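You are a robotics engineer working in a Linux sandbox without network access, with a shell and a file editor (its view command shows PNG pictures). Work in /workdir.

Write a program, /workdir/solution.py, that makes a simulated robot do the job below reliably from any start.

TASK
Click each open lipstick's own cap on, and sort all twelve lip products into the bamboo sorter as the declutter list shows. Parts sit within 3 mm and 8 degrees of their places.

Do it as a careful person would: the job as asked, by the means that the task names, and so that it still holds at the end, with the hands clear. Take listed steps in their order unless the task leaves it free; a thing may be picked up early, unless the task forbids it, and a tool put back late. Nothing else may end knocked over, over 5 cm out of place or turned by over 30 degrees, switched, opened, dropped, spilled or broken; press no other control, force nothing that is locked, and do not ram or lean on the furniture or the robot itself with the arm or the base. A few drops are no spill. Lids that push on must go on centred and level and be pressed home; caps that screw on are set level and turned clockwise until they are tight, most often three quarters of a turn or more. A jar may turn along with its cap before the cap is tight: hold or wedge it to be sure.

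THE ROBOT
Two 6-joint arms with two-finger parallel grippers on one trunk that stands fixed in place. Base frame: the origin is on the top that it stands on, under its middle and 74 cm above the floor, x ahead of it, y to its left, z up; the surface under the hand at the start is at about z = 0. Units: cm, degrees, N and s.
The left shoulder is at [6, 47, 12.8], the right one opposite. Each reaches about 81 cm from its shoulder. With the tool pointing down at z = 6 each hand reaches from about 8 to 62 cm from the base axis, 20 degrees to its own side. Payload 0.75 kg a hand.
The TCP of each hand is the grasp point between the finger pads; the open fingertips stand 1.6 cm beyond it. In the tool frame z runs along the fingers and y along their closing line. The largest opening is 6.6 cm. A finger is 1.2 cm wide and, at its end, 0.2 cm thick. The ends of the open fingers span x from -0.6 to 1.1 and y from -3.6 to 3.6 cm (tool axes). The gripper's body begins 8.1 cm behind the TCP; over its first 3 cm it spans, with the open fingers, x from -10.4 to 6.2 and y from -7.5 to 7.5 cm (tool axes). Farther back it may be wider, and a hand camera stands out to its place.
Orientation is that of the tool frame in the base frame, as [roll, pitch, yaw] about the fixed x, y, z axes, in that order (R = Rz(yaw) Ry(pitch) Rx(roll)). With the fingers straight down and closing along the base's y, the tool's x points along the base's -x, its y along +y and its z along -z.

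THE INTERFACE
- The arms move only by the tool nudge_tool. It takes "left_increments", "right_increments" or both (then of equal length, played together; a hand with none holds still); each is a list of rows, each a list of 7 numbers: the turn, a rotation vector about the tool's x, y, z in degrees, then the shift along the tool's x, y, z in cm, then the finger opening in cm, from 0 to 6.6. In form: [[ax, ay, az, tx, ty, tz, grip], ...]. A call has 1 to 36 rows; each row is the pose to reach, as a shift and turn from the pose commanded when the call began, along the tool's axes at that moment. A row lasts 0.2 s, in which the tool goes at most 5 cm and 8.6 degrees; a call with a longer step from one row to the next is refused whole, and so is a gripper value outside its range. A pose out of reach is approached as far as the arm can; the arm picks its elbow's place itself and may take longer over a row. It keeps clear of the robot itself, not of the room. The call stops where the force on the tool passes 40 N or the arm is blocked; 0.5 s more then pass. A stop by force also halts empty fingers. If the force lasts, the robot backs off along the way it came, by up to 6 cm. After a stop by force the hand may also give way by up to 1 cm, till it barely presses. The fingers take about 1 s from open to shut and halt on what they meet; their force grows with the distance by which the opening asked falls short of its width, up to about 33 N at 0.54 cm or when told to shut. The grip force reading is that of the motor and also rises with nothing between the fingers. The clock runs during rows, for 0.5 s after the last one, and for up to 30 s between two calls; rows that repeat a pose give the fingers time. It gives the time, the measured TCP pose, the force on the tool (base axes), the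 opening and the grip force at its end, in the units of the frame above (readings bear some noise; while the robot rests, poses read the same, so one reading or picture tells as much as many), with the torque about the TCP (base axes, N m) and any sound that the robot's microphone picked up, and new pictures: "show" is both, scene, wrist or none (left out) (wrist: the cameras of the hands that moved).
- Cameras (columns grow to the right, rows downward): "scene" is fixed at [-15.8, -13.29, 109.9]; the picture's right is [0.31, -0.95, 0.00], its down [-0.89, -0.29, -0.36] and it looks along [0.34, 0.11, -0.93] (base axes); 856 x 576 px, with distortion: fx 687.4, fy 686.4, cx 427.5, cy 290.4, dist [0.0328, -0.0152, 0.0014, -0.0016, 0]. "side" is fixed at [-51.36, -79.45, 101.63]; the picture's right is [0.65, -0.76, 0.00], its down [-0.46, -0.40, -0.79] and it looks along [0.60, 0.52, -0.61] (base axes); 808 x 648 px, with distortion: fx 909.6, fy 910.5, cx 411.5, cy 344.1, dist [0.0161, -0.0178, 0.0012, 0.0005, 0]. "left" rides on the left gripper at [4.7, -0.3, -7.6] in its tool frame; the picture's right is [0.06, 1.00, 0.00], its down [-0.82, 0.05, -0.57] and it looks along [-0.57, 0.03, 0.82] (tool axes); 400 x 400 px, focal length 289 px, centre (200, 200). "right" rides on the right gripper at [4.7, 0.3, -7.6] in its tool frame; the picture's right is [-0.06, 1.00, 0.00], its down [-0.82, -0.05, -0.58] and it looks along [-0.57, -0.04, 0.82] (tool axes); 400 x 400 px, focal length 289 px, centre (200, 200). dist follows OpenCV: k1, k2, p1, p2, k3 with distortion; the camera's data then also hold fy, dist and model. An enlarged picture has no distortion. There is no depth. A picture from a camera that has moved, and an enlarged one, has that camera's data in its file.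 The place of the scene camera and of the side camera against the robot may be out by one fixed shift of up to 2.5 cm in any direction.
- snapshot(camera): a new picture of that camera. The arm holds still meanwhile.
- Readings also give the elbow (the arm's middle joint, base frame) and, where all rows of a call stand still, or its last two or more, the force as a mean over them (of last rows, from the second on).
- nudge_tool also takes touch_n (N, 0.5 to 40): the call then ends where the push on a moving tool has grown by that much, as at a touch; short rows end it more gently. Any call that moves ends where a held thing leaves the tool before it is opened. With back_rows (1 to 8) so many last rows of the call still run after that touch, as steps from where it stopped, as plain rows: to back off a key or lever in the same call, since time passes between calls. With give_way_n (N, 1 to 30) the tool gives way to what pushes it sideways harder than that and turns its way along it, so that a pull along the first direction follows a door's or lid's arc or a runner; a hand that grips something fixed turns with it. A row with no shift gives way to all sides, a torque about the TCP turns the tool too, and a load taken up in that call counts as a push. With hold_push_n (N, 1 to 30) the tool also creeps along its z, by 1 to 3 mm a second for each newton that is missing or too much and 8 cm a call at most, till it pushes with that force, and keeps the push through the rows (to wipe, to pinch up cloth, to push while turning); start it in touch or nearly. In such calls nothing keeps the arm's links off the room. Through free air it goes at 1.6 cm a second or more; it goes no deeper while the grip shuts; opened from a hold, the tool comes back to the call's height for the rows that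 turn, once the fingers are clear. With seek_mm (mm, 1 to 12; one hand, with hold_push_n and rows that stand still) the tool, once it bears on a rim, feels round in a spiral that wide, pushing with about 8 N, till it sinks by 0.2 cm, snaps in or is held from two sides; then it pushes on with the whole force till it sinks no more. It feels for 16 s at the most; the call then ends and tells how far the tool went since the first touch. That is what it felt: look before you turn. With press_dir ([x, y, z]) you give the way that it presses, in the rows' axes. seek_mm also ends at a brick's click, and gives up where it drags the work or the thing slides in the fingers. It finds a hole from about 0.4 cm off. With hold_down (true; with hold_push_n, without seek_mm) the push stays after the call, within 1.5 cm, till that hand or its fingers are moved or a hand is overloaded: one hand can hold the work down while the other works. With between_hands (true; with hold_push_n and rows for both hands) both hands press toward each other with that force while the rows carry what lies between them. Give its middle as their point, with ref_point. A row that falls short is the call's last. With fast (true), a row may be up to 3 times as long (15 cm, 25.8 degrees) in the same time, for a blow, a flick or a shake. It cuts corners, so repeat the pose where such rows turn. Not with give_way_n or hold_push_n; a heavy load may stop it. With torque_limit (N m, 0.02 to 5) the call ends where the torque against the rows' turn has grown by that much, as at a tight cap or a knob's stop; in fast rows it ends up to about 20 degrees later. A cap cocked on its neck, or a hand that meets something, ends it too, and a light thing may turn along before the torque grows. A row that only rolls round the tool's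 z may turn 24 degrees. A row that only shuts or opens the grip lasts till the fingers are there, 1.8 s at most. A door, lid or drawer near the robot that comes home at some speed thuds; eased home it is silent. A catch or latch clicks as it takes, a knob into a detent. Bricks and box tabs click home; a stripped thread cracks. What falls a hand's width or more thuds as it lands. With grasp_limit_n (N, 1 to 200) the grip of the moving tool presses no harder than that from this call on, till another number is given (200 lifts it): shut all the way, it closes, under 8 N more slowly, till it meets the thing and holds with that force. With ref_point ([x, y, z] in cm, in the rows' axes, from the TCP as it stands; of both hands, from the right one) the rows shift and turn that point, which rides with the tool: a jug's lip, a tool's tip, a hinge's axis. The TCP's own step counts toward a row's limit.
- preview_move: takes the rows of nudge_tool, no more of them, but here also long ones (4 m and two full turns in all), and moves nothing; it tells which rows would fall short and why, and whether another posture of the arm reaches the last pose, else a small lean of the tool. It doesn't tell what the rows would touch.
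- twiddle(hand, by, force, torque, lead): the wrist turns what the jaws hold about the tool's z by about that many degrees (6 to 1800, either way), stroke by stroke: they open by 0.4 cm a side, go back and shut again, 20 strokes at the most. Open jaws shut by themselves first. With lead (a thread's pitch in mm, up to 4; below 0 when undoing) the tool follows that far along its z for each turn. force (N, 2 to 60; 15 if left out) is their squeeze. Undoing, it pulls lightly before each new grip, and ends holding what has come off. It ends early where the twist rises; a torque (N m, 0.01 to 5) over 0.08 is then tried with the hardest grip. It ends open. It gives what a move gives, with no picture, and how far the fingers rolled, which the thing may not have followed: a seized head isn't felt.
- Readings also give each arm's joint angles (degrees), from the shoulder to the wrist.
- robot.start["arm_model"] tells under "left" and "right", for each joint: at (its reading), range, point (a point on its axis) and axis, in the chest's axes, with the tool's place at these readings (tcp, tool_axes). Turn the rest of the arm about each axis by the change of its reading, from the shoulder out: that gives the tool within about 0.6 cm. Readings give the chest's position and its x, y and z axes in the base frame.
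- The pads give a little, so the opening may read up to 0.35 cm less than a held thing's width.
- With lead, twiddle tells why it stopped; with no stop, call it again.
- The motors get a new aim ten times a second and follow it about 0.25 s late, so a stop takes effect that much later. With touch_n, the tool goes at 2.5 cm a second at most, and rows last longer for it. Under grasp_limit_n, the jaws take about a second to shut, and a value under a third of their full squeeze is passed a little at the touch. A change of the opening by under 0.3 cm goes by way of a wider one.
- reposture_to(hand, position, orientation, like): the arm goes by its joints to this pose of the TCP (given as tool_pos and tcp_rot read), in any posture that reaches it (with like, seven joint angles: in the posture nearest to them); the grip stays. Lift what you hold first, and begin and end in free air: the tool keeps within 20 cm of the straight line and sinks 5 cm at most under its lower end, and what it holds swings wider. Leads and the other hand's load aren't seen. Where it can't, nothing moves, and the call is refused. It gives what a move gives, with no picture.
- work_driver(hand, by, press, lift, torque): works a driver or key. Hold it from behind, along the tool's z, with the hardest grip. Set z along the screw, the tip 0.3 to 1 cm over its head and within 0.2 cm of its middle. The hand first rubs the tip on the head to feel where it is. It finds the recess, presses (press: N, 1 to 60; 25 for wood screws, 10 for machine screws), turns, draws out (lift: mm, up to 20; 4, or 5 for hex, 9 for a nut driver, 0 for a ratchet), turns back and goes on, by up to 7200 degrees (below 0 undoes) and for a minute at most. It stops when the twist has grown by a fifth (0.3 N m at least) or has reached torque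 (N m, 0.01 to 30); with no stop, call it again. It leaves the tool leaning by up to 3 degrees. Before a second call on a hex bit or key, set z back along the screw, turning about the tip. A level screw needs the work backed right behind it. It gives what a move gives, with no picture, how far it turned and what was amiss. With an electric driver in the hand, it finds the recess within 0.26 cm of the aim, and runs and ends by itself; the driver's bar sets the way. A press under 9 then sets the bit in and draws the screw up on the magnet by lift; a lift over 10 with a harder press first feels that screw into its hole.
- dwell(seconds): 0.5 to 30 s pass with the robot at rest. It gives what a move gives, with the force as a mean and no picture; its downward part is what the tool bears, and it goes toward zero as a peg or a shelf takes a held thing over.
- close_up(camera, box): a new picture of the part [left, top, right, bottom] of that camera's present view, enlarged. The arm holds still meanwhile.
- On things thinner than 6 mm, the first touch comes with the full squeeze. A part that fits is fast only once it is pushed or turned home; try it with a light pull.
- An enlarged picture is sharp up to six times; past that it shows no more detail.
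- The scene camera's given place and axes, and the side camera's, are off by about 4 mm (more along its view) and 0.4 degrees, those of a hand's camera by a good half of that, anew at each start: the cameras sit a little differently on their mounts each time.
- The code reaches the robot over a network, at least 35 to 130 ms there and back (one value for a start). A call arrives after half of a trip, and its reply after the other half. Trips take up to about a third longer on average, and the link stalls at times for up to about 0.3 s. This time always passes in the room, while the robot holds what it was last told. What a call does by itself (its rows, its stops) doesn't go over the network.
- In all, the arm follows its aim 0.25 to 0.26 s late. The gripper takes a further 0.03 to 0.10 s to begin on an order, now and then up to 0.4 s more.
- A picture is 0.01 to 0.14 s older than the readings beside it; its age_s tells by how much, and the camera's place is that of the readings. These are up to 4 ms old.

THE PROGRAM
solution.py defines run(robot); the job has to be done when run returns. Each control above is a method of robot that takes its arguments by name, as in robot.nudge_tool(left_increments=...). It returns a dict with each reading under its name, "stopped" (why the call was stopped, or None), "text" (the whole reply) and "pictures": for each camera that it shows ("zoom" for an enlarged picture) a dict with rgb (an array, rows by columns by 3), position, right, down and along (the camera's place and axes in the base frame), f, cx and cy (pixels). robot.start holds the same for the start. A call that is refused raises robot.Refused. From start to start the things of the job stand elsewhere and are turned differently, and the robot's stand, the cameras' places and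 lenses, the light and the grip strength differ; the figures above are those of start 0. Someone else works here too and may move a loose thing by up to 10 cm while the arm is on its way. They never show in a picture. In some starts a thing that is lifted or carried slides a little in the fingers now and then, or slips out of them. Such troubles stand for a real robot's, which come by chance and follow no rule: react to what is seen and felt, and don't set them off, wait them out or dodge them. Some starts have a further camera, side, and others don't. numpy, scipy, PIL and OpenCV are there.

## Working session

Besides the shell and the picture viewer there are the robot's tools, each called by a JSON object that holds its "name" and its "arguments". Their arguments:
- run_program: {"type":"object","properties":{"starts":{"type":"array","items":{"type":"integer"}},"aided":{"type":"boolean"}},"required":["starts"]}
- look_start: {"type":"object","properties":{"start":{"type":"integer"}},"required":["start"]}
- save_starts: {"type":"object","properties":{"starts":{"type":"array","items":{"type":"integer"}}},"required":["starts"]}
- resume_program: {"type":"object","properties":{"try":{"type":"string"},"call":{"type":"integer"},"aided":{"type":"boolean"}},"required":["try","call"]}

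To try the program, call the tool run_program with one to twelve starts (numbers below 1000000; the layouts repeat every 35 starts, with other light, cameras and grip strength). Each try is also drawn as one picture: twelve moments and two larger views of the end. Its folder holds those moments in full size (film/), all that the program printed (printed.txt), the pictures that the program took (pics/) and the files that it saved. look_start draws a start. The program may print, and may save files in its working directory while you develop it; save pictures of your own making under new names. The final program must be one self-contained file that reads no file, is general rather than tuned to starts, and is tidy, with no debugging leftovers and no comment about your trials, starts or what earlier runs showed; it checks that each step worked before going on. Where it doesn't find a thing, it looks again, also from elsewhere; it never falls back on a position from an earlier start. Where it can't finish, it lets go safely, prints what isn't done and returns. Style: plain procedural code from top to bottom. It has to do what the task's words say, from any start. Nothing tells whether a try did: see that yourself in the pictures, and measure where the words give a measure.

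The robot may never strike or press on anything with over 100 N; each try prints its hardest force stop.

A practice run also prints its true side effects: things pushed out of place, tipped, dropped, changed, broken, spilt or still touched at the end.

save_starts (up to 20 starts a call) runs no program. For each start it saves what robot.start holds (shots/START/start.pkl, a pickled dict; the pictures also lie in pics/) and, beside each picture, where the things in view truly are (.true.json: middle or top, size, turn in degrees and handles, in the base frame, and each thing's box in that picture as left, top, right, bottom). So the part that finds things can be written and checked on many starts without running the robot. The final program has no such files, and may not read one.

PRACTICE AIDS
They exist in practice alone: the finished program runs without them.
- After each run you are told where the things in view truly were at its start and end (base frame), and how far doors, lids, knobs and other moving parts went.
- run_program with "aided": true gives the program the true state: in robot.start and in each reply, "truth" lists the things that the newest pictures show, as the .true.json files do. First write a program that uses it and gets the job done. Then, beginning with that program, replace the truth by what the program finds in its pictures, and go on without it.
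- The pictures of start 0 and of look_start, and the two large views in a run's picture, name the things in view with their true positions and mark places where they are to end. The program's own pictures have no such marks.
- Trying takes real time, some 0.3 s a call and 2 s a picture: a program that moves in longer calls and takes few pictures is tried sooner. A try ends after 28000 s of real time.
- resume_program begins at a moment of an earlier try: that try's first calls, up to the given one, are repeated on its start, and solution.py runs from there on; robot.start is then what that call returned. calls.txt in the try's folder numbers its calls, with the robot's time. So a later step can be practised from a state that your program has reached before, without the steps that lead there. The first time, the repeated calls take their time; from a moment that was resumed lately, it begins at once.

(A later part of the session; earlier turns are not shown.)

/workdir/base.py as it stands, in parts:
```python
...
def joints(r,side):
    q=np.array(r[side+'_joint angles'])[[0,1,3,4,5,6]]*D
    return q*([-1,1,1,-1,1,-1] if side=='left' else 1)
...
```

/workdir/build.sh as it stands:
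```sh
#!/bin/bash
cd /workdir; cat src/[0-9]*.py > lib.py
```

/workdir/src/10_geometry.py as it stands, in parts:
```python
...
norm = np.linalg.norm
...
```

```bash
cd /workdir && sed -n 1750,2190p solution.py
```

```text
def gripped_width(shape, in_hand):
    if shape == 'gloss':
        return 2 * radius(shape)
    heights, radii, _ = zip(*PROFILES[shape])
    return 2 * np.interp(carry(inv(in_hand), GRIP)[2] - 0.6, heights, radii)


def gripping(side):
    return W['width'][side] > 0.6


def carry_over(side, goal, height, spared=(), ahead=0.0):
    """Brings the held thing, turned as it is to be, to that height over its goal, or so far ahead of there."""
    thing = W['held'][side]
    for attempt in range(5):
        turn = correction(thing['shape'], tool(side) @ thing['in_hand'], goal)
        if attempt == 0 or norm(turn) > 5:
            cost, T = best_release(side, thing, inv(thing['in_hand']), goal, spared)
            if cost == np.inf:
                raise Setback(f"{thing['name']} cannot be brought to its place as it is held")
            offset = height * UP - ahead * unit(T[:3, 0] * [1, 1, 0])
            travel(side, within_reach(side, shifted(T, offset)))
        elif norm(turn * ([0.6, 0.6, 2.2] if thing['shape'] == 'gloss' else 1)) < 1.5 or attempt > 2:
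            return
        else:
            T = pose(twist([*turn, 0, 0, 0])[:3, :3] @ (tool(side) @ thing['in_hand'])[:3, :3], goal[:3, 3] + offset)
            T = within_reach(side, T @ inv(thing['in_hand']))
            top = within_reach(side, shifted(T, 1.5 * UP))
            swing(side, [*straight(tool(side), top), top, *straight(top, T, 0.7)])
        sight_held(side)
    raise Setback(f"{thing['name']} keeps swinging in the fingers")


def correction(shape, now, goal):
    """The turn, as a rotation vector in degrees, that a thing lacks to sit as at its goal."""
    if shape == 'gloss':
        return min((untwist(goal @ flat(0, 0, spin) @ inv(now))[:3] for spin in (0, 180)), key=norm)
    return np.cross(now[:3, 2], goal[:3, 2]) / DEG


def sight_hollow(side, goal, rise):
    """The goal in the sorter or rack as this arm sees it from here, given how much higher the arm has felt its rim."""
    name = 'sorter' if ground(goal[:3, 3]) == SORTER_TOP else 'rack'
    mouth = goal[:3, 3] * [1, 1, 0] + ground(goal[:3, 3]) * UP
    view = look_at(side, mouth + CORNERS * [6, 6, 0])
    for thing in W['things']:
        if thing['pose'] is not None and norm(thing['pose'][:3, 3] - mouth) < 20:
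            hide(view, casing(thing['shape'], thing['pose'], 0.15))
    outline = placed(pose(np.eye(3), -mouth) @ W[name], FIXTURES[name][0](0.15))
    outline = outline[norm(outline[:, :3], axis=1) < 11]
    start = pose(np.eye(3), mouth + rise * UP)
    x, share, count, _ = fit_edges(view, lambda x: drawn(view, placed(start @ twist(x), outline)), [0.1, 0.1, 0.5, 0.3, 0.3, 0.05],
                                   np.geomspace(0.4 * view['scale'], 2.5, 6))
    if share < 0.4 or share * count < 20:
        raise Setback(f'the {name} is not where it was')
    return varied(side, start @ twist(x) @ shifted(goal, -mouth))


def varied(side, goal):
    """The goal, moved a little another way after each miss with the held thing; first along the line of sight."""
    along, across = VARIATIONS[W['held'][side]['misses'] % len(VARIATIONS)]
    return shifted(goal, rz(azimuth(tool(side)[:3, 0]) * DEG) @ [along, across, 0])


def askew(side, goal):
    """By how many degrees the held thing is turned against its goal."""
    thing = W['held'][side]
    return norm(correction(thing['shape'], tool(side) @ thing['in_hand'], goal))


def line_up(side, goal, height, tolerance):
    """Brings the foot of the held thing to that height over the goal. Tells whether it is there, and has not slid meanwhile."""
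    thing, point = W['held'][side], goal[:3, 3] + height * UP
    for _ in range(4):
        foot = thing['in_hand'][:3, 3]
        arrived = close_in(side, foot, point, tolerance)
        sight_held(side)
        if askew(side, goal) > 4.5:
            break
        if arrived and norm((tool(side)[:3, :3] @ (thing['in_hand'][:3, 3] - foot)) * [1, 1, 0.25]) < tolerance:
            return True
    return False


def foot_offset(side, goal):
    return offset_from(side, W['held'][side]['in_hand'][:3, 3], goal[:3, 3])


def push_down(side, goal, beyond, firmness):
    """Sinks the held thing to a little beyond the goal, till it clicks or strays, or till the command leads it by firmness.

    Gives the height that is left.
    """
    lead, clicks, height = 0.0, W['clicks'], -foot_offset(side, goal)[2]
    while height + beyond > 0.07 and lead < firmness and W['clicks'] == clicks:
        depth = min(0.5, max(height + 0.03, 0.25))
        sink(side, W['held'][side]['in_hand'][:3, 3], goal[:3, 3], depth)
        before, height = height, -foot_offset(side, goal)[2]
        lead = max(0.0, lead + 0.85 * depth - (before - height))
        if lead > 0.15 and norm(foot_offset(side, goal)[:2]) > 0.5:
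            break
    return height


def let_go(side, T):
    """Opens the fingers, notes the thing at T, and draws the hand up off it."""
    thing, W['held'][side] = W['held'][side], None
    thing['pose'] = T
    set_opening(side, approach_opening(thing['shape']) - 0.3)
    clear = drawn_back(tool(side), min(GRIP_DEPTH[thing['shape']], 2.5) + 2.2)
    swing(side, [within_reach(side, T) for T in straight(tool(side), clear, 0.8)])


def drop_allowed(side, depth):
    """How far above its floor the held thing may be let go. Its lowest corner or the fingertips may touch before its foot."""
    if depth < 0.1:
        return 0.6
    thing = W['held'][side]
    T = tool(side) @ thing['in_hand']
    lowest = min(casing(thing['shape'], T, 0)[:, 2].min(), carry(tool(side), hand_points(round(W['width'][side], 1)))[:, 2].min() - depth)
    return min(depth - 0.15, max(0.45 * depth, T[2, 3] - lowest + 0.25))


def set_down(side, goal):
    """Puts the held thing on the table or into a hollow, and checks that it stays there."""
    thing, top, rise = W['held'][side], ground(goal[:3, 3]), 0.0
    depth = max(0, top - goal[2, 3])
    for _ in range(5):
        carry_over(side, goal, depth + 2.0)
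        aim = sight_hollow(side, goal, rise) if sunk(goal) else goal
        if not line_up(side, aim, depth + 0.6, 0.08 if sunk(goal) else 0.3):
            continue
        if sunk(goal):
            aim = sight_hollow(side, goal, rise)
            if norm(foot_offset(side, aim)[:2]) > 0.13 and not line_up(side, aim, depth + 0.6, 0.08):
                continue
        height = push_down(side, aim, -0.1, 0.45) if sunk(goal) else push_down(side, aim, 0.15, 0.3)
        sight_held(side)
        height = (height - foot_offset(side, aim)[2]) / 2
        if height < drop_allowed(side, depth) and askew(side, aim) < (7 if sunk(goal) else 4):
            let_go(side, aim if sunk(goal) else shifted(aim, -foot_offset(side, aim) * [1, 1, 0]))
            return locate(side, thing, 0.5 if sunk(goal) else 0.9)
        thing['misses'] += 1
        if 0.75 * depth < height < depth + 0.5:  # it stands on the rim
            rise = aim[2, 3] + height - top
        lift(side, max(1.0, depth + 1.5 - height))
        sight_held(side)
    raise Setback(f"{thing['name']} does not go into its place")


def click_on(side, lipstick):
    """Puts the held cap over its lipstick and presses it home."""
    cap, length = lipstick['cap'], HEIGHT[lipstick['shape']] - CAP_SEAT[lipstick['shape']]
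    for _ in range(4):
        ahead = np.interp(-np.arcsin(cap['in_hand'][0, 2]) / DEG, *PEEK)
        carry_over(side, cap_seat(lipstick), length + 2.2, (lipstick,), ahead)
        locate(side, lipstick, 1.2)
        if not line_up(side, varied(side, cap_seat(lipstick)), length + 0.6, 0.07):
            continue
        if ahead < 1:
            locate(side, lipstick, 0.3)
        seat, clicks = varied(side, cap_seat(lipstick)), W['clicks']
        if norm(foot_offset(side, seat)[:2]) > 0.12 and not line_up(side, seat, length + 0.6, 0.07):
            continue
        height = push_down(side, seat, 0.5, 0.7)
        if W['clicks'] > clicks and height < 0.8:
            push_down(side, seat, 0.1, 0.1)
            lipstick.update(pose=shifted(lipstick['pose'], -foot_offset(side, seat) * [0.5, 0.5, 0]), shape=lipstick['kind'])
            W['things'] = [thing for thing in W['things'] if thing is not cap]
            let_go(side, None)
            return locate(side, lipstick, 0.5)
        cap['misses'] += 1
        lift(side, length + 2.0 - height)
        sight_held(side)
    raise Setback(f"{cap['name']} does not click on")


def lower_at(side, T):
    """Lowers the hand to T and by the slack beyond, or till its load touches, and lets go."""
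    place = shifted(T @ W['held'][side]['in_hand'], -SLACK * UP)
    travel(side, within_reach(side, shifted(T, 3 * UP)))
    push_down(side, place, 0.1, 0.3)
    let_go(side, place)


def lay_down(side, goal):
    """Lays the held gloss on the table, which levels it, and checks that it is there."""
    thing = W['held'][side]
    cost, T = best_release(side, thing, inv(thing['in_hand']), goal, ())
    if cost == np.inf:
        raise Setback(f"{thing['name']} cannot be laid down as it is held")
    lower_at(side, T)
    locate(side, thing, 1.4)


def put_away(side):
    """Puts whatever the hand holds, however it sits in the fingers, on a free part of the table."""
    thing = W['held'][side]
    places = [place for place in standing_places(thing) + lying_places(thing) if not sunk(place)]
    releases = (best_release(side, thing, inv(thing['in_hand']), place, ()) for place in places)
    T = next((T for cost, T in releases if cost < np.inf), None)
    if T is None:
        spot = free_spots(thing, tucked(side, 0, 25)[:2, 3], 4.0)[0]
        T = tool_pose(spot, azimuth(spot - SHOULDER[side]), 0)
        T = shifted(T, UP * (SLACK - carry(T, loaded_hand(side))[:, 2].min()))
    lower_at(side, T)
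    lose(thing)


def do_step(place, lipstick, thing):
    """Takes a thing, unless it is in hand already, and brings it to its place or onto its lipstick."""
    if place is None:
        put_away(holder(thing))
        raise Setback(f"{thing['name']} had to be put down")
    plan = plan_move(thing, place, (lipstick,) if lipstick else ())
    _, side, hold, start = plan
    try:
        park(other_side(side))
        if hold is not None:
            take(side, thing, hold, start)
        if lipstick:
            click_on(side, lipstick)
        elif thing['shape'] == 'gloss' and not sunk(place):
            lay_down(side, place)
        else:
            set_down(side, place)
    except Setback:
        thing['setbacks'] += 1
        thing['fumbles'] += 1
        thing['tried'] += [] if hold is None else [(side, hold)]
        raise


# ---------------------------------------------------------------------------
# The job
# ---------------------------------------------------------------------------

CALIBRATION_VIEWS = ((-3, 14, 18, 80, 5), (-6, 11, 15, 35, 0), (1, 10, 15, 125, -5),  # place over the sorter, heading, tilt
                     (-2, 17, 14, 85, 25), (5, 24, 16, 105, 10), (-9, 13, 20, 10, 0), (-9, -2, 14, 60, 15))
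RACK_VIEWS = ((10, (-4, 0, 17)), (-70, (-1, 4, 17)))
SEARCH_VIEWS = ((10, 24), (45, 24), (85, 24), (85, 40), (50, 42), (15, 42))  # bearing and reach from a shoulder


def begin(robot):
    pictures = robot.start['pictures']
    W.update(robot=robot, read={}, width={}, things=[], clicks=0, table_colours={}, permitted={}, opening=dict.fromkeys(SIDES, OPEN),
             held=dict.fromkeys(SIDES), sightings={side: [] for side in SIDES},
             calibration={side: np.zeros(len(CALIBRATION_SPREAD)) for side in SIDES})
    remember(robot.start)
    W['aim'] = dict(W['read'])
    W['mount'] = {side: inv(W['read'][side]) @ given_pose(pictures[side]) for side in SIDES}
    W['scene_pose'] = given_pose(pictures['scene'])
    W['lens'] = {camera: {'f': picture['f'], 'centre': np.array([picture['cx'], picture['cy']]),
                          'size': np.array(picture['rgb'].shape[1::-1])} for camera, picture in pictures.items()}


def table_view():
    return scene_view([[x, y, z] for x in (-4, 66) for y in (-60, 60) for z in (0, 7)], 16)


def find_fixtures():
    """Finds the sorter, the rack, the tray, the list and the scene camera's true place."""
    view = scene_view()
    view['pose'], W['sorter'] = place_scene_camera(view, search_fixture(view, 'sorter')[0])
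    W['scene_pose'] = view['pose']
    for name in ('rack', 'tray', 'list'):
        W[name] = search_fixture(view, name)[0]
    view = table_view()
    view['pose'], W['sorter'] = place_scene_camera(view, W['sorter'])
    W['scene_pose'], W['table'] = view['pose'], W['sorter']
    check_fixtures(view)
    note_colour_cast(view)


def check_fixtures(view):
    for name in FIXTURES:
        T, share = fit_fixture(view, name, W[name], 6)
        if share < 0.5:
            T, share = max((T, share + 0.1), search_fixture(view, name), key=lambda fit: fit[1])
        if share < 0.35:
            raise Setback(f'the {name} cannot be seen')
        W[name] = T


def calibrate_arm(side):
    """Looks at the sorter and the rack from several postures, to learn where hand and camera truly are."""
    sign, found = 1 if side == 'left' else -1, 0
    views = [('sorter', tool_pose(carry(W['sorter'], [u, sign * v, z]), -sign * heading, tilt))
             for u, v, z, heading, tilt in CALIBRATION_VIEWS]
    if side == 'left':
        views += [('rack', tool_pose(W['rack'][:3, 3] + shift, heading, 0)) for heading, shift in RACK_VIEWS]
    W['opening'][side] = 4.0
    for name, T in views:
        if strain(side, T) == np.inf or crowding(side, T, 4.0, ()) > 0:
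            continue
        travel(side, T)
        view = hand_view(side)
        if found < 2:
            sight_fingers(view)
            view['pose'] = tool(side) @ camera_on_tool(side)
        found += sight_fixture(view, name, 4 if found else 11)
        note_colour_cast(dict(view, pose=tool(side) @ camera_on_tool(side)))
    park(side)
    if found < 3:
        raise Setback(f'the {side} hand does not see the sorter')


def missing():
    return [thing for thing in W['things'] if not known(thing)]


def search_with_hands():
    """Looks for missing things with the hands' cameras, from above all parts of the table; first where they last were."""
    places = [thing['last_place'] for thing in missing() if thing['last_place'] is not None]

    def remoteness(T):
        return min((norm(T[:2, 3] - place[:2]) for place in places), default=0)

    views = {side: sorted((search_pose(side, *view) for view in SEARCH_VIEWS), key=remoteness) for side in SIDES}
    for side in sorted(SIDES, key=lambda side: remoteness(views[side][0])):
        for T in views[side]:
            if missing() and strain(side, T) < np.inf and crowding(side, T, OPEN, ()) < np.inf:
                park(other_side(side))
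                W['opening'][side] = 0 if W['held'][side] else OPEN
                travel(side, T)
                find_things(look_at(side), missing())


def search_pose(side, bearing, reach):
    bearing *= -1 if side == 'left' else 1
    return tool_pose(tucked(side, bearing, reach, 21)[:3, 3], bearing, -12)


def survey():
    """Checks that everything is where it is thought to be, and finds what is not."""
    for side in SIDES:
        park(side)
    view = table_view()
    check_fixtures(view)
    prepare_search(view)
    nearby = np.array([[x, y, 0] for x in (-0.2, 0, 0.2) for y in (-0.2, 0, 0.2)])
    for thing in W['things']:
        if thing['pose'] is not None and likeness(view, thing, thing['pose'], nearby).max() < 0.8 * FAINT:
            lose(thing)
    if missing():
        find_things(view, missing())
        search_with_hands()


def regroup():
    """After a setback: makes sure of what each hand holds."""
    for side in SIDES:
        anchor(side)
        if W['held'][side] and not gripping(side):
            W['held'][side] = None
        if W['held'][side]:
            lift(side, max(0.5, TRAVEL_HEIGHT - carry(tool(side), loaded_hand(side))[:, 2].min()))
            try:
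                sight_held(side)
            except Setback:
                put_away(side)
        else:
            set_opening(side, max(W['opening'][side], W['width'][side] + 0.6))


def set_up():
    """Gets the arms out of view, finds the fixtures, calibrates the arms and reads the list. Tells whether that worked."""
    for attempt in range(3):
        try:
            for side in SIDES:
                anchor(side)
                swing(side, [shifted(parked(side), -3 * attempt * UP)])
            find_fixtures()
            for side in SIDES:
                calibrate_arm(side)
            read_list()
            return True
        except (Setback, W['robot'].Refused) as setback:
            print('Setback:', setback)
    return False


def doubt_the_rest():
    """Forgets where the things are that no step is found for, as they may be mistaken. Tells whether there were any."""
    doubtful = [thing for thing in W['things'] if thing['pose'] is not None and not is_sorted(thing) and not thing['refuted']]
    for thing in doubtful:
        forget(thing)
    return bool(doubtful)


def work():
    """Takes step after step, till a fresh look at the table shows nothing more that can be done."""
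    upset, surveyed = True, False
    for _ in range(80):
        try:
            if upset:
                regroup()
                survey()
                upset, surveyed = False, True
            place, lipstick, thing = choose_step()
            if thing:
                surveyed = False
                do_step(place, lipstick, thing)
            elif surveyed and not doubt_the_rest():
                return
            else:
                upset = True
        except (Setback, W['robot'].Refused) as setback:
            print('Setback:', setback)
            upset = True


def finish():
    """Lets go of anything still held, draws both hands back and tells what is not done."""
    for side in SIDES:
        try:
            if W['held'][side]:
                put_away(side)
            park(side)
        except (Setback, W['robot'].Refused) as setback:
            print(f'The {side} hand is not clear:', setback)
    undone = [thing for thing in W['things'] if 'cap' not in thing['shape'] and not is_sorted(thing)]
    for thing in undone:
        print('Not done:', thing['name'], 'is not', 'sorted' if thing['shape'] == thing['kind'] else 'capped and not sorted')
    if not undone:
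        print('All six caps are on and all twelve products are in the sorter.')


def run(robot):
    begin(robot)
    if not set_up():
        print('Not done: nothing is capped or sorted, because the table could not be made out.')
        return
    work()
    finish()
```

```bash
cd /workdir && ls runs/048_start2113 && cat runs/048_start2113/printed.txt && grep -n -i "stop" runs/048_start2113/calls.txt | head; wc -l runs/048_*/calls.txt; tail -n 2 runs/048_*/calls.txt
```

```text
calls.txt
film.png
printed.txt
solution.py
Setback: stopped in row 1 (left hand): the force on the tool passed its limit at 40 N (the readings are from after the stop); the commanded pose is now the measured one
All six caps are on and all twelve products are in the sorter.
  610 runs/048_start2100/calls.txt
  659 runs/048_start2102/calls.txt
  708 runs/048_start2113/calls.txt
  649 runs/048_start2117/calls.txt
 2626 total
==> runs/048_start2100/calls.txt <==
609 1005.1 s close_up
610 1005.8 s close_up

==> runs/048_start2102/calls.txt <==
658 923.3 s close_up
659 923.8 s close_up

==> runs/048_start2113/calls.txt <==
707 1032.7 s close_up
708 1033.2 s close_up

==> runs/048_start2117/calls.txt <==
648 985.9 s close_up
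649 986.4 s close_up
```

```bash
cd /workdir && cmp runs/048_start2100/solution.py solution.py && echo identical; grep -n reposture runs/048_start2113/calls.txt; awk 'length>120' solution.py | wc -l; awk 'length>125' solution.py | wc -l; cat mkfinal.py; cat stub_full.py; cat exp.py | head -120
```

```text
identical
1:1 0.8 s reposture_to
3:3 5.0 s reposture_to
51:51 123.8 s reposture_to
53:53 125.8 s reposture_to
311:311 462.1 s reposture_to
313:313 464.1 s reposture_to
695:695 1019.6 s reposture_to
697:697 1021.6 s reposture_to
40
20
import ast,re,subprocess,sys
subprocess.run('./build.sh');src=open('lib.py').read()
src=src.replace("def trace(*words):\n    pass\n\n\n",'')
src=''.join(l for l in src.splitlines(True) if not re.match(r'\s*trace\(',l))
assert 'trace(' not in src.replace('np.trace(','')
head='''"""Caps six lipsticks and sorts twelve lip products into the bamboo sorter, as the declutter list shows.

The scene camera finds the fixtures, the list's colours and the things. Each arm is calibrated against the
sorter with its own camera, which then guides every grip and every placing. A step that does not work out
raises a Setback, after which the table is looked at anew and the work goes on from what is seen.
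"""
'''
open('final.py','w').write(head+src)
tree=ast.parse(src)
names=[n.id for n in ast.walk(tree) if isinstance(n,ast.Name) and isinstance(n.ctx,ast.Load)]
for n in tree.body:
    for d in ([n.name] if isinstance(n,(ast.FunctionDef,ast.ClassDef)) else [x.id for t in n.targets for x in ast.walk(t) if isinstance(x,ast.Name)] if isinstance(n,ast.Assign) else []):
        if d not in names and d!='run': print('unused',d)
    if isinstance(n,ast.FunctionDef):
        loads={x.id for x in ast.walk(n) if isinstance(x,ast.Name) and isinstance(x.ctx,ast.Load)}
        for x in ast.walk(n):
            v=x.id if isinstance(x,ast.Name) and isinstance(x.ctx,ast.Store) else x.arg if isinstance(x,ast.arg) else None
            if v and v!='_' and v not in loads: print('unused local',n.name,v)
import builtins
defined={x.id for x in ast.walk(tree) if isinstance(x,ast.Name) and isinstance(x.ctx,ast.Store)}|{x.name for x in ast.walk(tree) if isinstance(x,(ast.FunctionDef,ast.ClassDef,ast.ExceptHandler))}|{x.arg for x in ast.walk(tree) if isinstance(x,ast.arg)}|{(a.asname or a.name) for x in ast.walk(tree) if isinstance(x,(ast.Import,ast.ImportFrom)) for a in x.names}|set(dir(builtins))
print('undefined',set(names)-defined,'lines',src.count('\n'),'long',sum(len(l)>130 for l in src.splitlines()))
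import sys; sys.path.insert(0,'/workdir')
from exp import *
def run(robot):
    limit(6500,12)
    try: lib.run(robot)
    except Enough: print('enough')
from lib import *
import lib, pickle, time, os
np.set_printoptions(linewidth=220,suppress=True,precision=2)
os.makedirs('d',exist_ok=True);LOG=open('log.txt','w');T0=time.time();N=[0,0];LAST={}
NAMES={('slim',0):'wine',('slim',1):'sand',('slim',2):'tangerine',('wide',0):'toffee',('wide',1):'magenta',('wide',2):'grape',('pot',0):'lemon',('pot',1):'blueberry',('pot',2):'lime',('gloss',0):'aqua',('gloss',1):'ruby',('gloss',2):'amber'}
def short(t): return NAMES[t['kind'],t['section']]+'C'*('cap' in t['shape'])
def by(n): return next(t for t in W['things'] if short(t)==n)
def log(*a): print(f'[{N[1]}|{time.time()-T0:.0f}]',*[f'{x:.2f}' if isinstance(x,(float,np.floating)) else x for x in a],file=LOG,flush=True)
def keep(v,name): pickle.dump({k:x for k,x in v.items() if k not in('log','gradients','tones','field','busy','spots')},open(name+'.pkl','wb'))
def picture(name,view,pts):
    im=view['rgb'].copy();im[view['hidden']]=im[view['hidden']]//2+[60,0,60]
    for u in project(view,pts):
        if np.abs(u).max()<9000: cv2.circle(im,(int((u[0]+.5)*16),int((u[1]+.5)*16)),11,(0,255,255),-1,cv2.LINE_AA,4)
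    cv2.putText(im,f'{N[1]} {name}',(3,14),0,.5,(255,255,0));cv2.imwrite(f'd/{N[1]:04d}.jpg',im[:,:,::-1]);keep(view,f'd/{N[1]:04d}')
def trace(what,*a):
    if what in('locate','held','borne'):
        t,view,T,score,share=a;view['T']=T;view['thing']={k:x for k,x in t.items() if k!='cap'};picture(f'{what} {short(t)} {score:.2f} {share:.2f}',view,outline_of(t['shape'],T,view['pose'][:3,3],.15)[:,:3])
        log(what,short(t),score,share,*((T[:3,3],'' if upright(T) else 'lying') if what=='borne' else (T[:3,3],'moved',T[:3,3]-t['pose'][:3,3]) if what=='locate' else ('change',untwist(pose(np.eye(3),-GRIP)@inv(view['tool'])@T@inv(t['in_hand'])@pose(np.eye(3),GRIP)))))
    elif what=='hollow': picture('hollow',a[0],a[1][:,:3]);log(what,*a[2:])
    elif what=='plan':
        t,cost,side,hold,start,place=a;log('== plan',short(t),cost,side,*(() if hold is None else ('tilt',np.arctan2(hold[0,2],-hold[2,2])/DEG,'heading',azimuth(-start[:,0]),start[:3,3])),'->',place[:3,3])
    elif what in('found','checked'):
        if what=='checked': cv2.imwrite(f'd/survey{N[1]:04d}.jpg',a[0]['rgb'][:,:,::-1]);keep(a[0],f'd/survey{N[1]:04d}');a=()
        log(what,*a,*[f"{short(t)}:"+('held' if holder(t) else 'NONE' if t['pose'] is None else '' if upright(t['pose']) else 'L') for t in W['things'] if t['pose'] is None or not upright(t['pose'])])
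    elif what=='rather':
        if a[1]>.45: log(what,*a)
    elif what=='hue':
        if a[1]<.05: log(what,*a)
    elif what=='step': save(f's{N[1]}')
    else: log(what,*a)
lib.trace=trace
_call=lib.call
def call(name,**k):
    N[1]+=1;r=_call(name,**k);LAST.clear();LAST.update(r)
    for key in r:
        if 'out of reach' in key: log('!! short',r[key])
    if r.get('stopped') or r.get('heard'): log('!!',name,r.get('stopped'),r.get('heard'))
    return r
lib.call=call
def save(name='W'): pickle.dump((N[1],{k:v for k,v in W.items() if k!='robot'}),open(name+'.pkl','wb'))
def resume(robot,path):
    N[1],w=pickle.load(open('/workdir/runs/'+path,'rb'));W.update(w);W['robot']=robot;remember(robot.start)
    for s in SIDES: W['calibration'][s]=np.r_[W['calibration'][s],0,0][:23]
    W.setdefault('scene_pose',W.get('room_pose',{}).get('scene'));W.setdefault('table',W['sorter']);W.setdefault('clicks',0);W.setdefault('permitted',{})
    for t in W['things']:
        for k,v in dict(tried=[],setbacks=0,fumbles=0,cleared=False,misses=0,last_place=None).items(): t.setdefault(k,v)
def setup(robot):
    begin(robot);v=find_fixtures();read_list(v);find_things(v,W['things'])
    log(*[f"{short(t)}:{t.get('score',0):.2f}" for t in W['things']])
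    for s in SIDES: calibrate_arm(s)
    save()
JL=open('joints.txt','w');_play=lib.play
def play(side,aims,**k):
    try: return _play(side,aims,**k)
    finally: print(N[1],side,sys._getframe(1).f_code.co_name,LAST.get('time_s'),*np.round(np.r_[inverse(side,W['aim'][side])/DEG,joints(side)/DEG,LAST.get(side+'_contact_force',[0,0,0]),W['width'][side]],2),file=JL,flush=True)
import sys
lib.play=play
class Enough(Exception): pass
def limit(seconds=1e9,setbacks=99):
    old=lib.trace;n=[0]
    def t(what,*a):
        old(what,*a);n[0]+=what=='setback'
        if what=='step' and (time.time()-T0>seconds or n[0]>=setbacks): raise Enough
    lib.trace=t
```

View /workdir/runs/048_start2113/film.png

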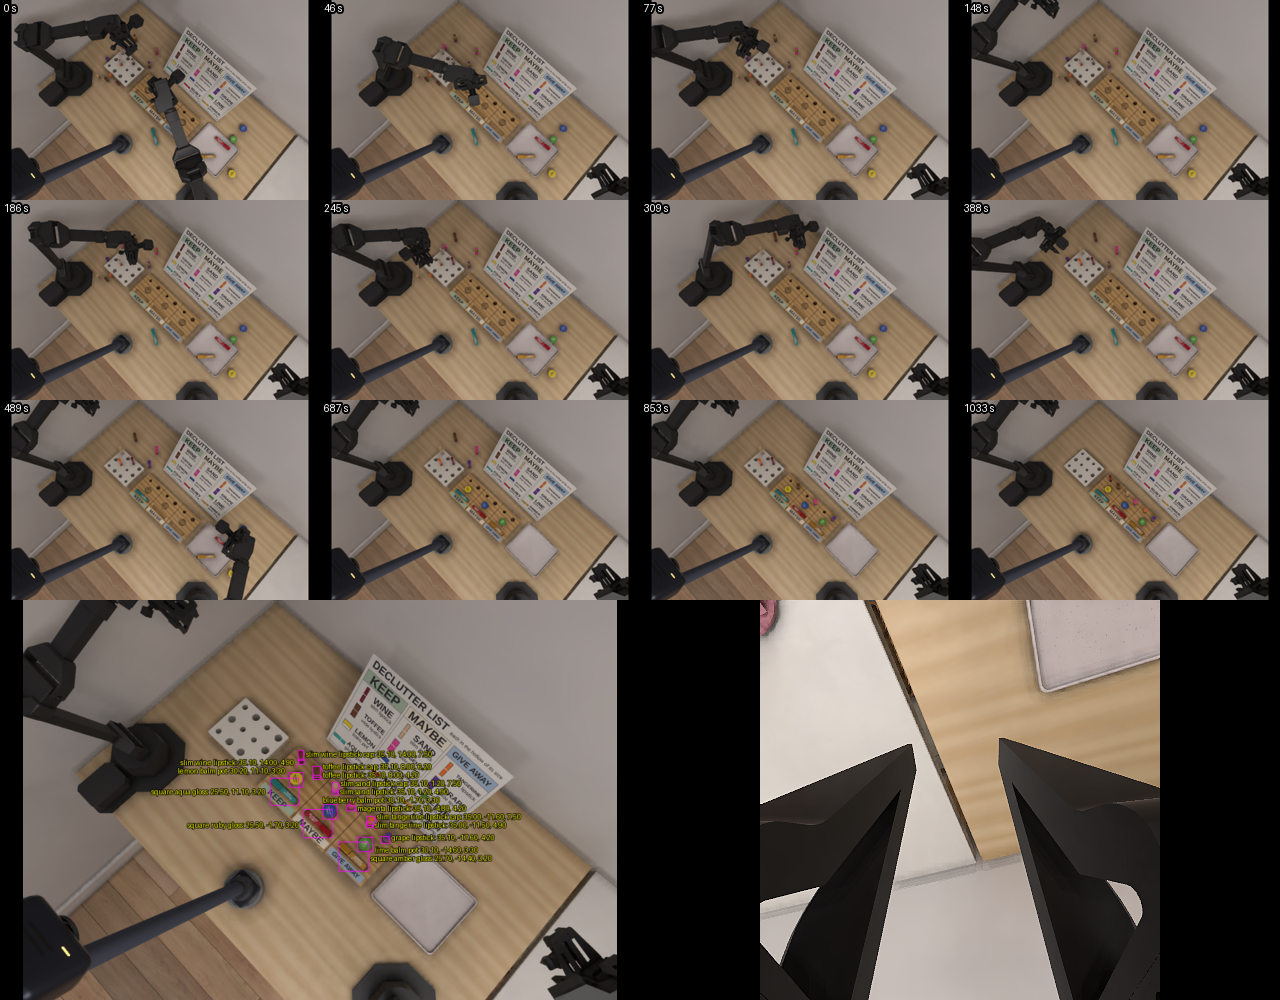

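```bash
cd /workdir && sed -n 270,345p runs/048_start2113/calls.txt | tr '\n' ';'; echo; awk 'length>120 {print FILENAME":"FNR": "$0}' src/[0-9]*.py
```

```text
270 413.1 s close_up;271 413.8 s close_up;272 414.8 s nudge_tool;273 415.5 s nudge_tool;274 416.4 s nudge_tool;275 417.1 s nudge_tool;276 417.9 s nudge_tool;277 418.7 s nudge_tool;278 419.4 s nudge_tool;279 420.2 s nudge_tool;280 421.0 s nudge_tool;281 421.8 s nudge_tool;282 422.9 s nudge_tool;283 424.5 s nudge_tool;284 424.6 s close_up;285 429.9 s nudge_tool;286 430.0 s close_up;287 432.5 s nudge_tool;288 432.6 s close_up;289 434.8 s nudge_tool;290 436.6 s nudge_tool;291 437.7 s nudge_tool;292 439.3 s nudge_tool;293 440.9 s nudge_tool;294 440.9 s close_up;295 447.6 s nudge_tool;296 447.7 s close_up;297 450.0 s nudge_tool;298 450.0 s close_up;299 450.5 s close_up;300 452.4 s nudge_tool;301 454.1 s nudge_tool;302 455.9 s nudge_tool;303 456.0 s close_up;304 456.7 s close_up;305 457.5 s nudge_tool;306 458.3 s nudge_tool;307 459.1 s nudge_tool;308 459.9 s nudge_tool;309 459.9 s close_up;310 461.4 s nudge_tool;311 462.1 s reposture_to;312 463.3 s nudge_tool;313 464.1 s reposture_to;314 465.3 s nudge_tool;315 472.3 s nudge_tool;316 472.4 s close_up;317 472.9 s close_up;318 473.3 s close_up;319 473.7 s close_up;320 474.1 s close_up;321 474.6 s close_up;322 475.0 s close_up;323 475.4 s close_up;324 475.8 s close_up;325 489.1 s nudge_tool;326 489.2 s close_up;327 491.8 s nudge_tool;328 491.8 s close_up;329 494.1 s nudge_tool;330 495.8 s nudge_tool;331 497.0 s nudge_tool;332 498.4 s nudge_tool;333 499.9 s nudge_tool;334 500.0 s close_up;335 507.4 s nudge_tool;336 507.4 s close_up;337 507.9 s close_up;338 509.8 s nudge_tool;339 511.6 s nudge_tool;340 511.6 s close_up;341 512.3 s close_up;342 513.1 s nudge_tool;343 513.9 s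 nudge_tool;344 514.7 s nudge_tool;345 514.8 s close_up;
src/45_shapes.py:22: MARK = {'slim cap': 0.35, 'wide cap': 0.35, 'slim': 4.83, 'wide': 3.25}  # the height of a line that tells the ends apart
src/45_shapes.py:56:     return overshoot(np.sqrt(x * x + y * y) - np.interp(z, heights, radii), np.abs(z - heights[-1] / 2) - heights[-1] / 2)
src/50_calibration.py:22:         pixels = project({'pose': tool(side) @ camera_on_tool(side), **W['lens'][side]}, np.asarray(around)).clip(0, 400)
src/50_calibration.py:79:         return drawn(dict(view, pose=camera @ twist(x[:6])), np.vstack([plates, placed(sorter @ flat(*x[6:]), outline)]))
src/55_finding.py:51:         thing = {'name': name, 'shape': kind, 'kind': kind, 'section': section, 'colour': icons[section, kind], 'pose': None,
src/55_finding.py:78:     return np.min([norm(points[:, :2], axis=1) - 6] + [norm(points[:, :2] - SHOULDER[side][:2], axis=1) - 10.5 for side in SIDES], 0)
src/55_finding.py:100:     return np.sqrt(relative.imag ** 2 + 0.3 * (relative.real - np.clip(relative.real, palest, abs(hue))) ** 2 + 0.5 * darker ** 2)
src/55_finding.py:134:     """Whether what is at T has another product's colour where it is most saturated; of an open lipstick, at the bullet."""
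src/55_finding.py:278:             gaps = distance(other['shape'], local[:, None] + unit(eye - local)[:, None] * np.arange(-9, 9.1, 0.5)[:, None])
src/55_finding.py:324:     fits = [fit_thing(view, shape, start, 0.15) for start in [T] + [start for _, start in sorted(starts, key=lambda item: -item[0])[:3]]]
src/55_finding.py:330:     trace('rather', thing['name'], 'cap' in thing['shape'] and upright(T) and fit_thing(view, 'open ' + thing['kind'], T, 0.1)[1])
src/60_planning.py:76:     """Asks the robot, which keeps clear of itself, whether the hand may come down to T and by the margin nearer to its foot."""
src/60_planning.py:84:         rows = [[*untwist(inv(W['aim'][side]) @ forward(side, q)).tolist(), opening] for q in path[::-1 - len(path) // 7][::-1]]
src/60_planning.py:120:     if not (abs(waist) < 120 and -95 < shoulder < 64 and 8 < elbow < 170 and abs(roll) < 105 and 20 < pitch < 121 and abs(spin) < 165):
src/60_planning.py:220:     """The tool poses for taking a thing at T. A gloss can be taken with the hand leaning aside; the fingers square it."""
src/60_planning.py:231:     """The cost of the hand's being at T and above it, from how near it comes to anything; infinite if it lacks the margin."""
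src/60_planning.py:278:             more, start = best_pose(side, grasps(shape, thing['pose'], hold), approach_opening(shape), (thing,), 3, best[0] - cost)
src/60_planning.py:293:     """Places on the bare table with room for a thing of that radius; roomy ones and those near the given point first."""
src/60_planning.py:324:             for turn in (0, 35, -35) for x, y, _ in free_spots(thing, np.array([W['sorter'][0, 3] - 13, 0]), half - 0.5)[:5]
src/60_planning.py:348:     return cheapest(best, best_stopover(thing, lying_places(thing), lambda turned: plan_aside(turned)[0], best[0] - STOPOVER_COST))
src/60_planning.py:352:     """Where to put a thing next on its way to the goal, as (cost, place). The place is the goal if it can go right there."""
src/60_planning.py:354:     return cheapest(best, best_stopover(thing, standing_places(thing), lambda moved: plan_move(moved, goal, spared)[0], best[0]))
src/60_planning.py:419:         return (place, lipstick, thing) if cost < np.inf and thing['setbacks'] < PATIENCE else (plan_aside(thing)[1], None, thing)
src/70_handling.py:8: PEEK = ((-24, -12, 0, 12, 22, 37), (3.8, 2.2, 0, 0, -0.5, -2.2))  # by the hand's tilt: how far ahead a cap leaves its lipstick in view
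src/70_handling.py:17:     """A picture, round these points if there are any. The list is masked if it is in the way, and so is a hand's load."""
src/70_handling.py:31:     return carry(T, np.vstack([circle([0, 0, z], radius(shape) + margin, 16)[:, :3] for z in (-margin, HEIGHT[shape] + margin)]))
src/70_handling.py:37:     Its colour or a clear outline must prove it; with a narrow span, just after it was seen or held, a fainter one will do.
src/70_handling.py:64:     """The held thing's pose in the picture, near where it was or anywhere between the fingers, and the share on edges."""
src/70_handling.py:138:         in_hand = in_hand @ pose(np.eye(3), GLOSS * UP) @ pose(rx(np.arctan(in_hand[1, 2] / in_hand[1, 1])), 0) @ pose(np.eye(3), -GLOSS * UP)
src/70_handling.py:203:     x, share, count, _ = fit_edges(view, lambda x: drawn(view, placed(start @ twist(x), outline)), [0.1, 0.1, 0.5, 0.3, 0.3, 0.05],
src/70_handling.py:224:     """Brings the foot of the held thing to that height over the goal. Tells whether it is there, and has not slid meanwhile."""
src/70_handling.py:243:     """Sinks the held thing to a little beyond the goal, till it clicks or strays, or till the command leads it by firmness.
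src/70_handling.py:269:     """How far above its floor the held thing may be let go. Its lowest corner or the fingertips may touch before its foot."""
src/70_handling.py:274:     lowest = min(casing(thing['shape'], T, 0)[:, 2].min(), carry(tool(side), hand_points(round(W['width'][side], 1)))[:, 2].min() - depth)
src/70_handling.py:323:             lipstick.update(pose=shifted(lipstick['pose'], -foot_offset(side, seat) * [0.5, 0.5, 0]), shape=lipstick['kind'])
src/80_job.py:7: CALIBRATION_VIEWS = ((-3, 14, 18, 80, 5), (-6, 11, 15, 35, 0), (1, 10, 15, 125, -5),  # place over the sorter, heading, tilt
src/80_job.py:15:     W.update(robot=robot, read={}, width={}, things=[], clicks=0, table_colours={}, permitted={}, opening=dict.fromkeys(SIDES, OPEN),
src/80_job.py:84:     """Looks for missing things with the hands' cameras, from above all parts of the table; first where they last were."""
src/80_job.py:141:     """Gets the arms out of view, finds the fixtures, calibrates the arms and reads the list. Tells whether that worked."""
src/80_job.py:159:     doubtful = [thing for thing in W['things'] if thing['pose'] is not None and not is_sorted(thing) and not thing['refuted']]
src/80_job.py:200:         print('Not done:', thing['name'], 'is not', 'sorted' if thing['shape'] == thing['kind'] else 'capped and not sorted')
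```

```bash
cd /workdir && ls runs/043*/ | head -30; python3 - <<'E'
import glob,numpy as np
rows=[]
for f in sorted(glob.glob('runs/0[34]*/joints.txt')):
    L=[l.split() for l in open(f)]
    for a,b,c in zip(L,L[1:],L[2:]):
        if a[2]=='sink' and b[2]=='set_opening' and float(b[-1])>float(a[-1]):
            fa=np.array(a[-4:-1],float);fb=np.array(b[-4:-1],float)
            rows.append((f[5:20],a[0],a[1],float(a[-1]),np.linalg.norm(fa),np.linalg.norm(fb),fa,fb))
print(len(rows))
for lo,hi in ((0,1.35),(1.35,1.7),(1.7,2.2),(2.2,5)):
    r=[x for x in rows if lo<x[3]<=hi]
    print(lo,hi,len(r),np.percentile([x[4] for x in r],[10,50,90,100]).round(1),np.percentile([x[5] for x in r],[10,50,90,100]).round(1))
for r in sorted(rows,key=lambda x:-max(x[4],x[5]))[:15]: print(r)
E
```

```text
runs/043_start147/:
calls.txt
d
film.png
joints.txt
log.txt
printed.txt
s101.pkl
s129.pkl
s161.pkl
s190.pkl
s220.pkl
s247.pkl
s265.pkl
s297.pkl
s321.pkl
s349.pkl
s374.pkl
s405.pkl
s433.pkl
s460.pkl
s487.pkl
s515.pkl
s545.pkl
s573.pkl
s604.pkl
s617.pkl
s69.pkl
solution.py

246
0 1.35 70 [ 3.5  6.6 12.5 14.6] [1.3 2.5 3.2 4.5]
1.35 1.7 53 [ 3.5  8.6 18.7 21.9] [ 0.8  5.3 15.3 21.6]
1.7 2.2 82 [ 3.   7.8 13.8 20.6] [ 1.6  2.8  4.5 14.5]
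2.2 5 41 [ 3.1  5.3 13.2 16. ] [ 2.   3.5  7.3 14.4]
('040_start151/jo', '359', 'left', 1.59, np.float64(21.85886547833624), np.float64(21.412146085808402), array([-4.1,  3.4, 21.2]), array([-3.6,  4.6, 20.6]))
('036_start80/joi', '399', 'right', 1.61, np.float64(20.948985655634978), np.float64(21.58101017098134), array([-3.7, -4.6, 20.1]), array([-4.3, -2.5, 21. ]))
('040_start173/jo', '464', 'right', 1.6, np.float64(21.142138018658375), np.float64(18.258422713914804), array([-1.3, -4.1, 20.7]), array([-1.9, -2.4, 18. ]))
('036_start80/joi', '199', 'left', 1.9, np.float64(20.617953341687436), np.float64(2.4228082879171433), array([ 0.1, -2.2, 20.5]), array([-0.1, -1.5,  1.9]))
('040_start151/jo', '443', 'right', 1.59, np.float64(19.475882521724145), np.float64(0.5099019513592785), array([-0.9, -3.7, 19.1]), array([-0.1, -0.5,  0. ]))
('043_start149/jo', '862', 'right', 1.57, np.float64(19.107328437015994), np.float64(17.46940182147059), array([-1.8, -2.9, 18.8]), array([-2.3, -3.3, 17. ]))
('040_start173/jo', '436', 'right', 1.57, np.float64(18.757931655702343), np.float64(15.880806024884253), array([ 0. , -3.1, 18.5]), array([-2.2, -2. , 15.6]))
('043_start149/jo', '323', 'left', 1.62, np.float64(18.5070256929632), np.float64(16.418891558202095), array([ 0.5,  0.1, 18.5]), array([-1.4,  2.9, 16.1]))
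('036_start46/joi', '226', 'left', 1.87, np.float64(18.1309128286471), np.float64(13.494072772888101), array([-1.7,  3. , 17.8]), array([-2.8,  0.1, 13.2]))
('036_start46/joi', '443', 'right', 1.59, np.float64(17.80337046741431), np.float64(1.6613247725836149), array([ 2.4,  1.2, 17.6]), array([-1.4,  0.4,  0.8]))
('043_start152/jo', '345', 'right', 1.62, np.float64(17.73442979066426), np.float64(8.55277732669336), array([-1.1,  0.1, 17.7]), array([-0.3,  0.9,  8.5]))
('043_start147/jo', '345', 'right', 1.61, np.float64(17.402586014727813), np.float64(0.30000000000000004), array([-1. , -1.6, 17.3]), array([-0.2, -0.1, -0.2]))
('040_start151/jo', '207', 'left', 1.85, np.float64(16.49545391918634), np.float64(14.497241116847027), array([-0.5, -1.7, 16.4]), array([-0.5, -1.6, 14.4]))
('043_start150/jo', '217', 'left', 1.91, np.float64(16.0639347608237), np.float64(1.0862780491200215), array([ 3. ,  1.6, 15.7]), array([-0.9,  0.1, -0.6]))
('043_start149/jo', '975', 'right', 3.45, np.float64(16.00312469488381), np.float64(14.402777509911067), array([ 0.3,  0.1, 16. ]), array([-1.6, -3.8, 13.8]))
```

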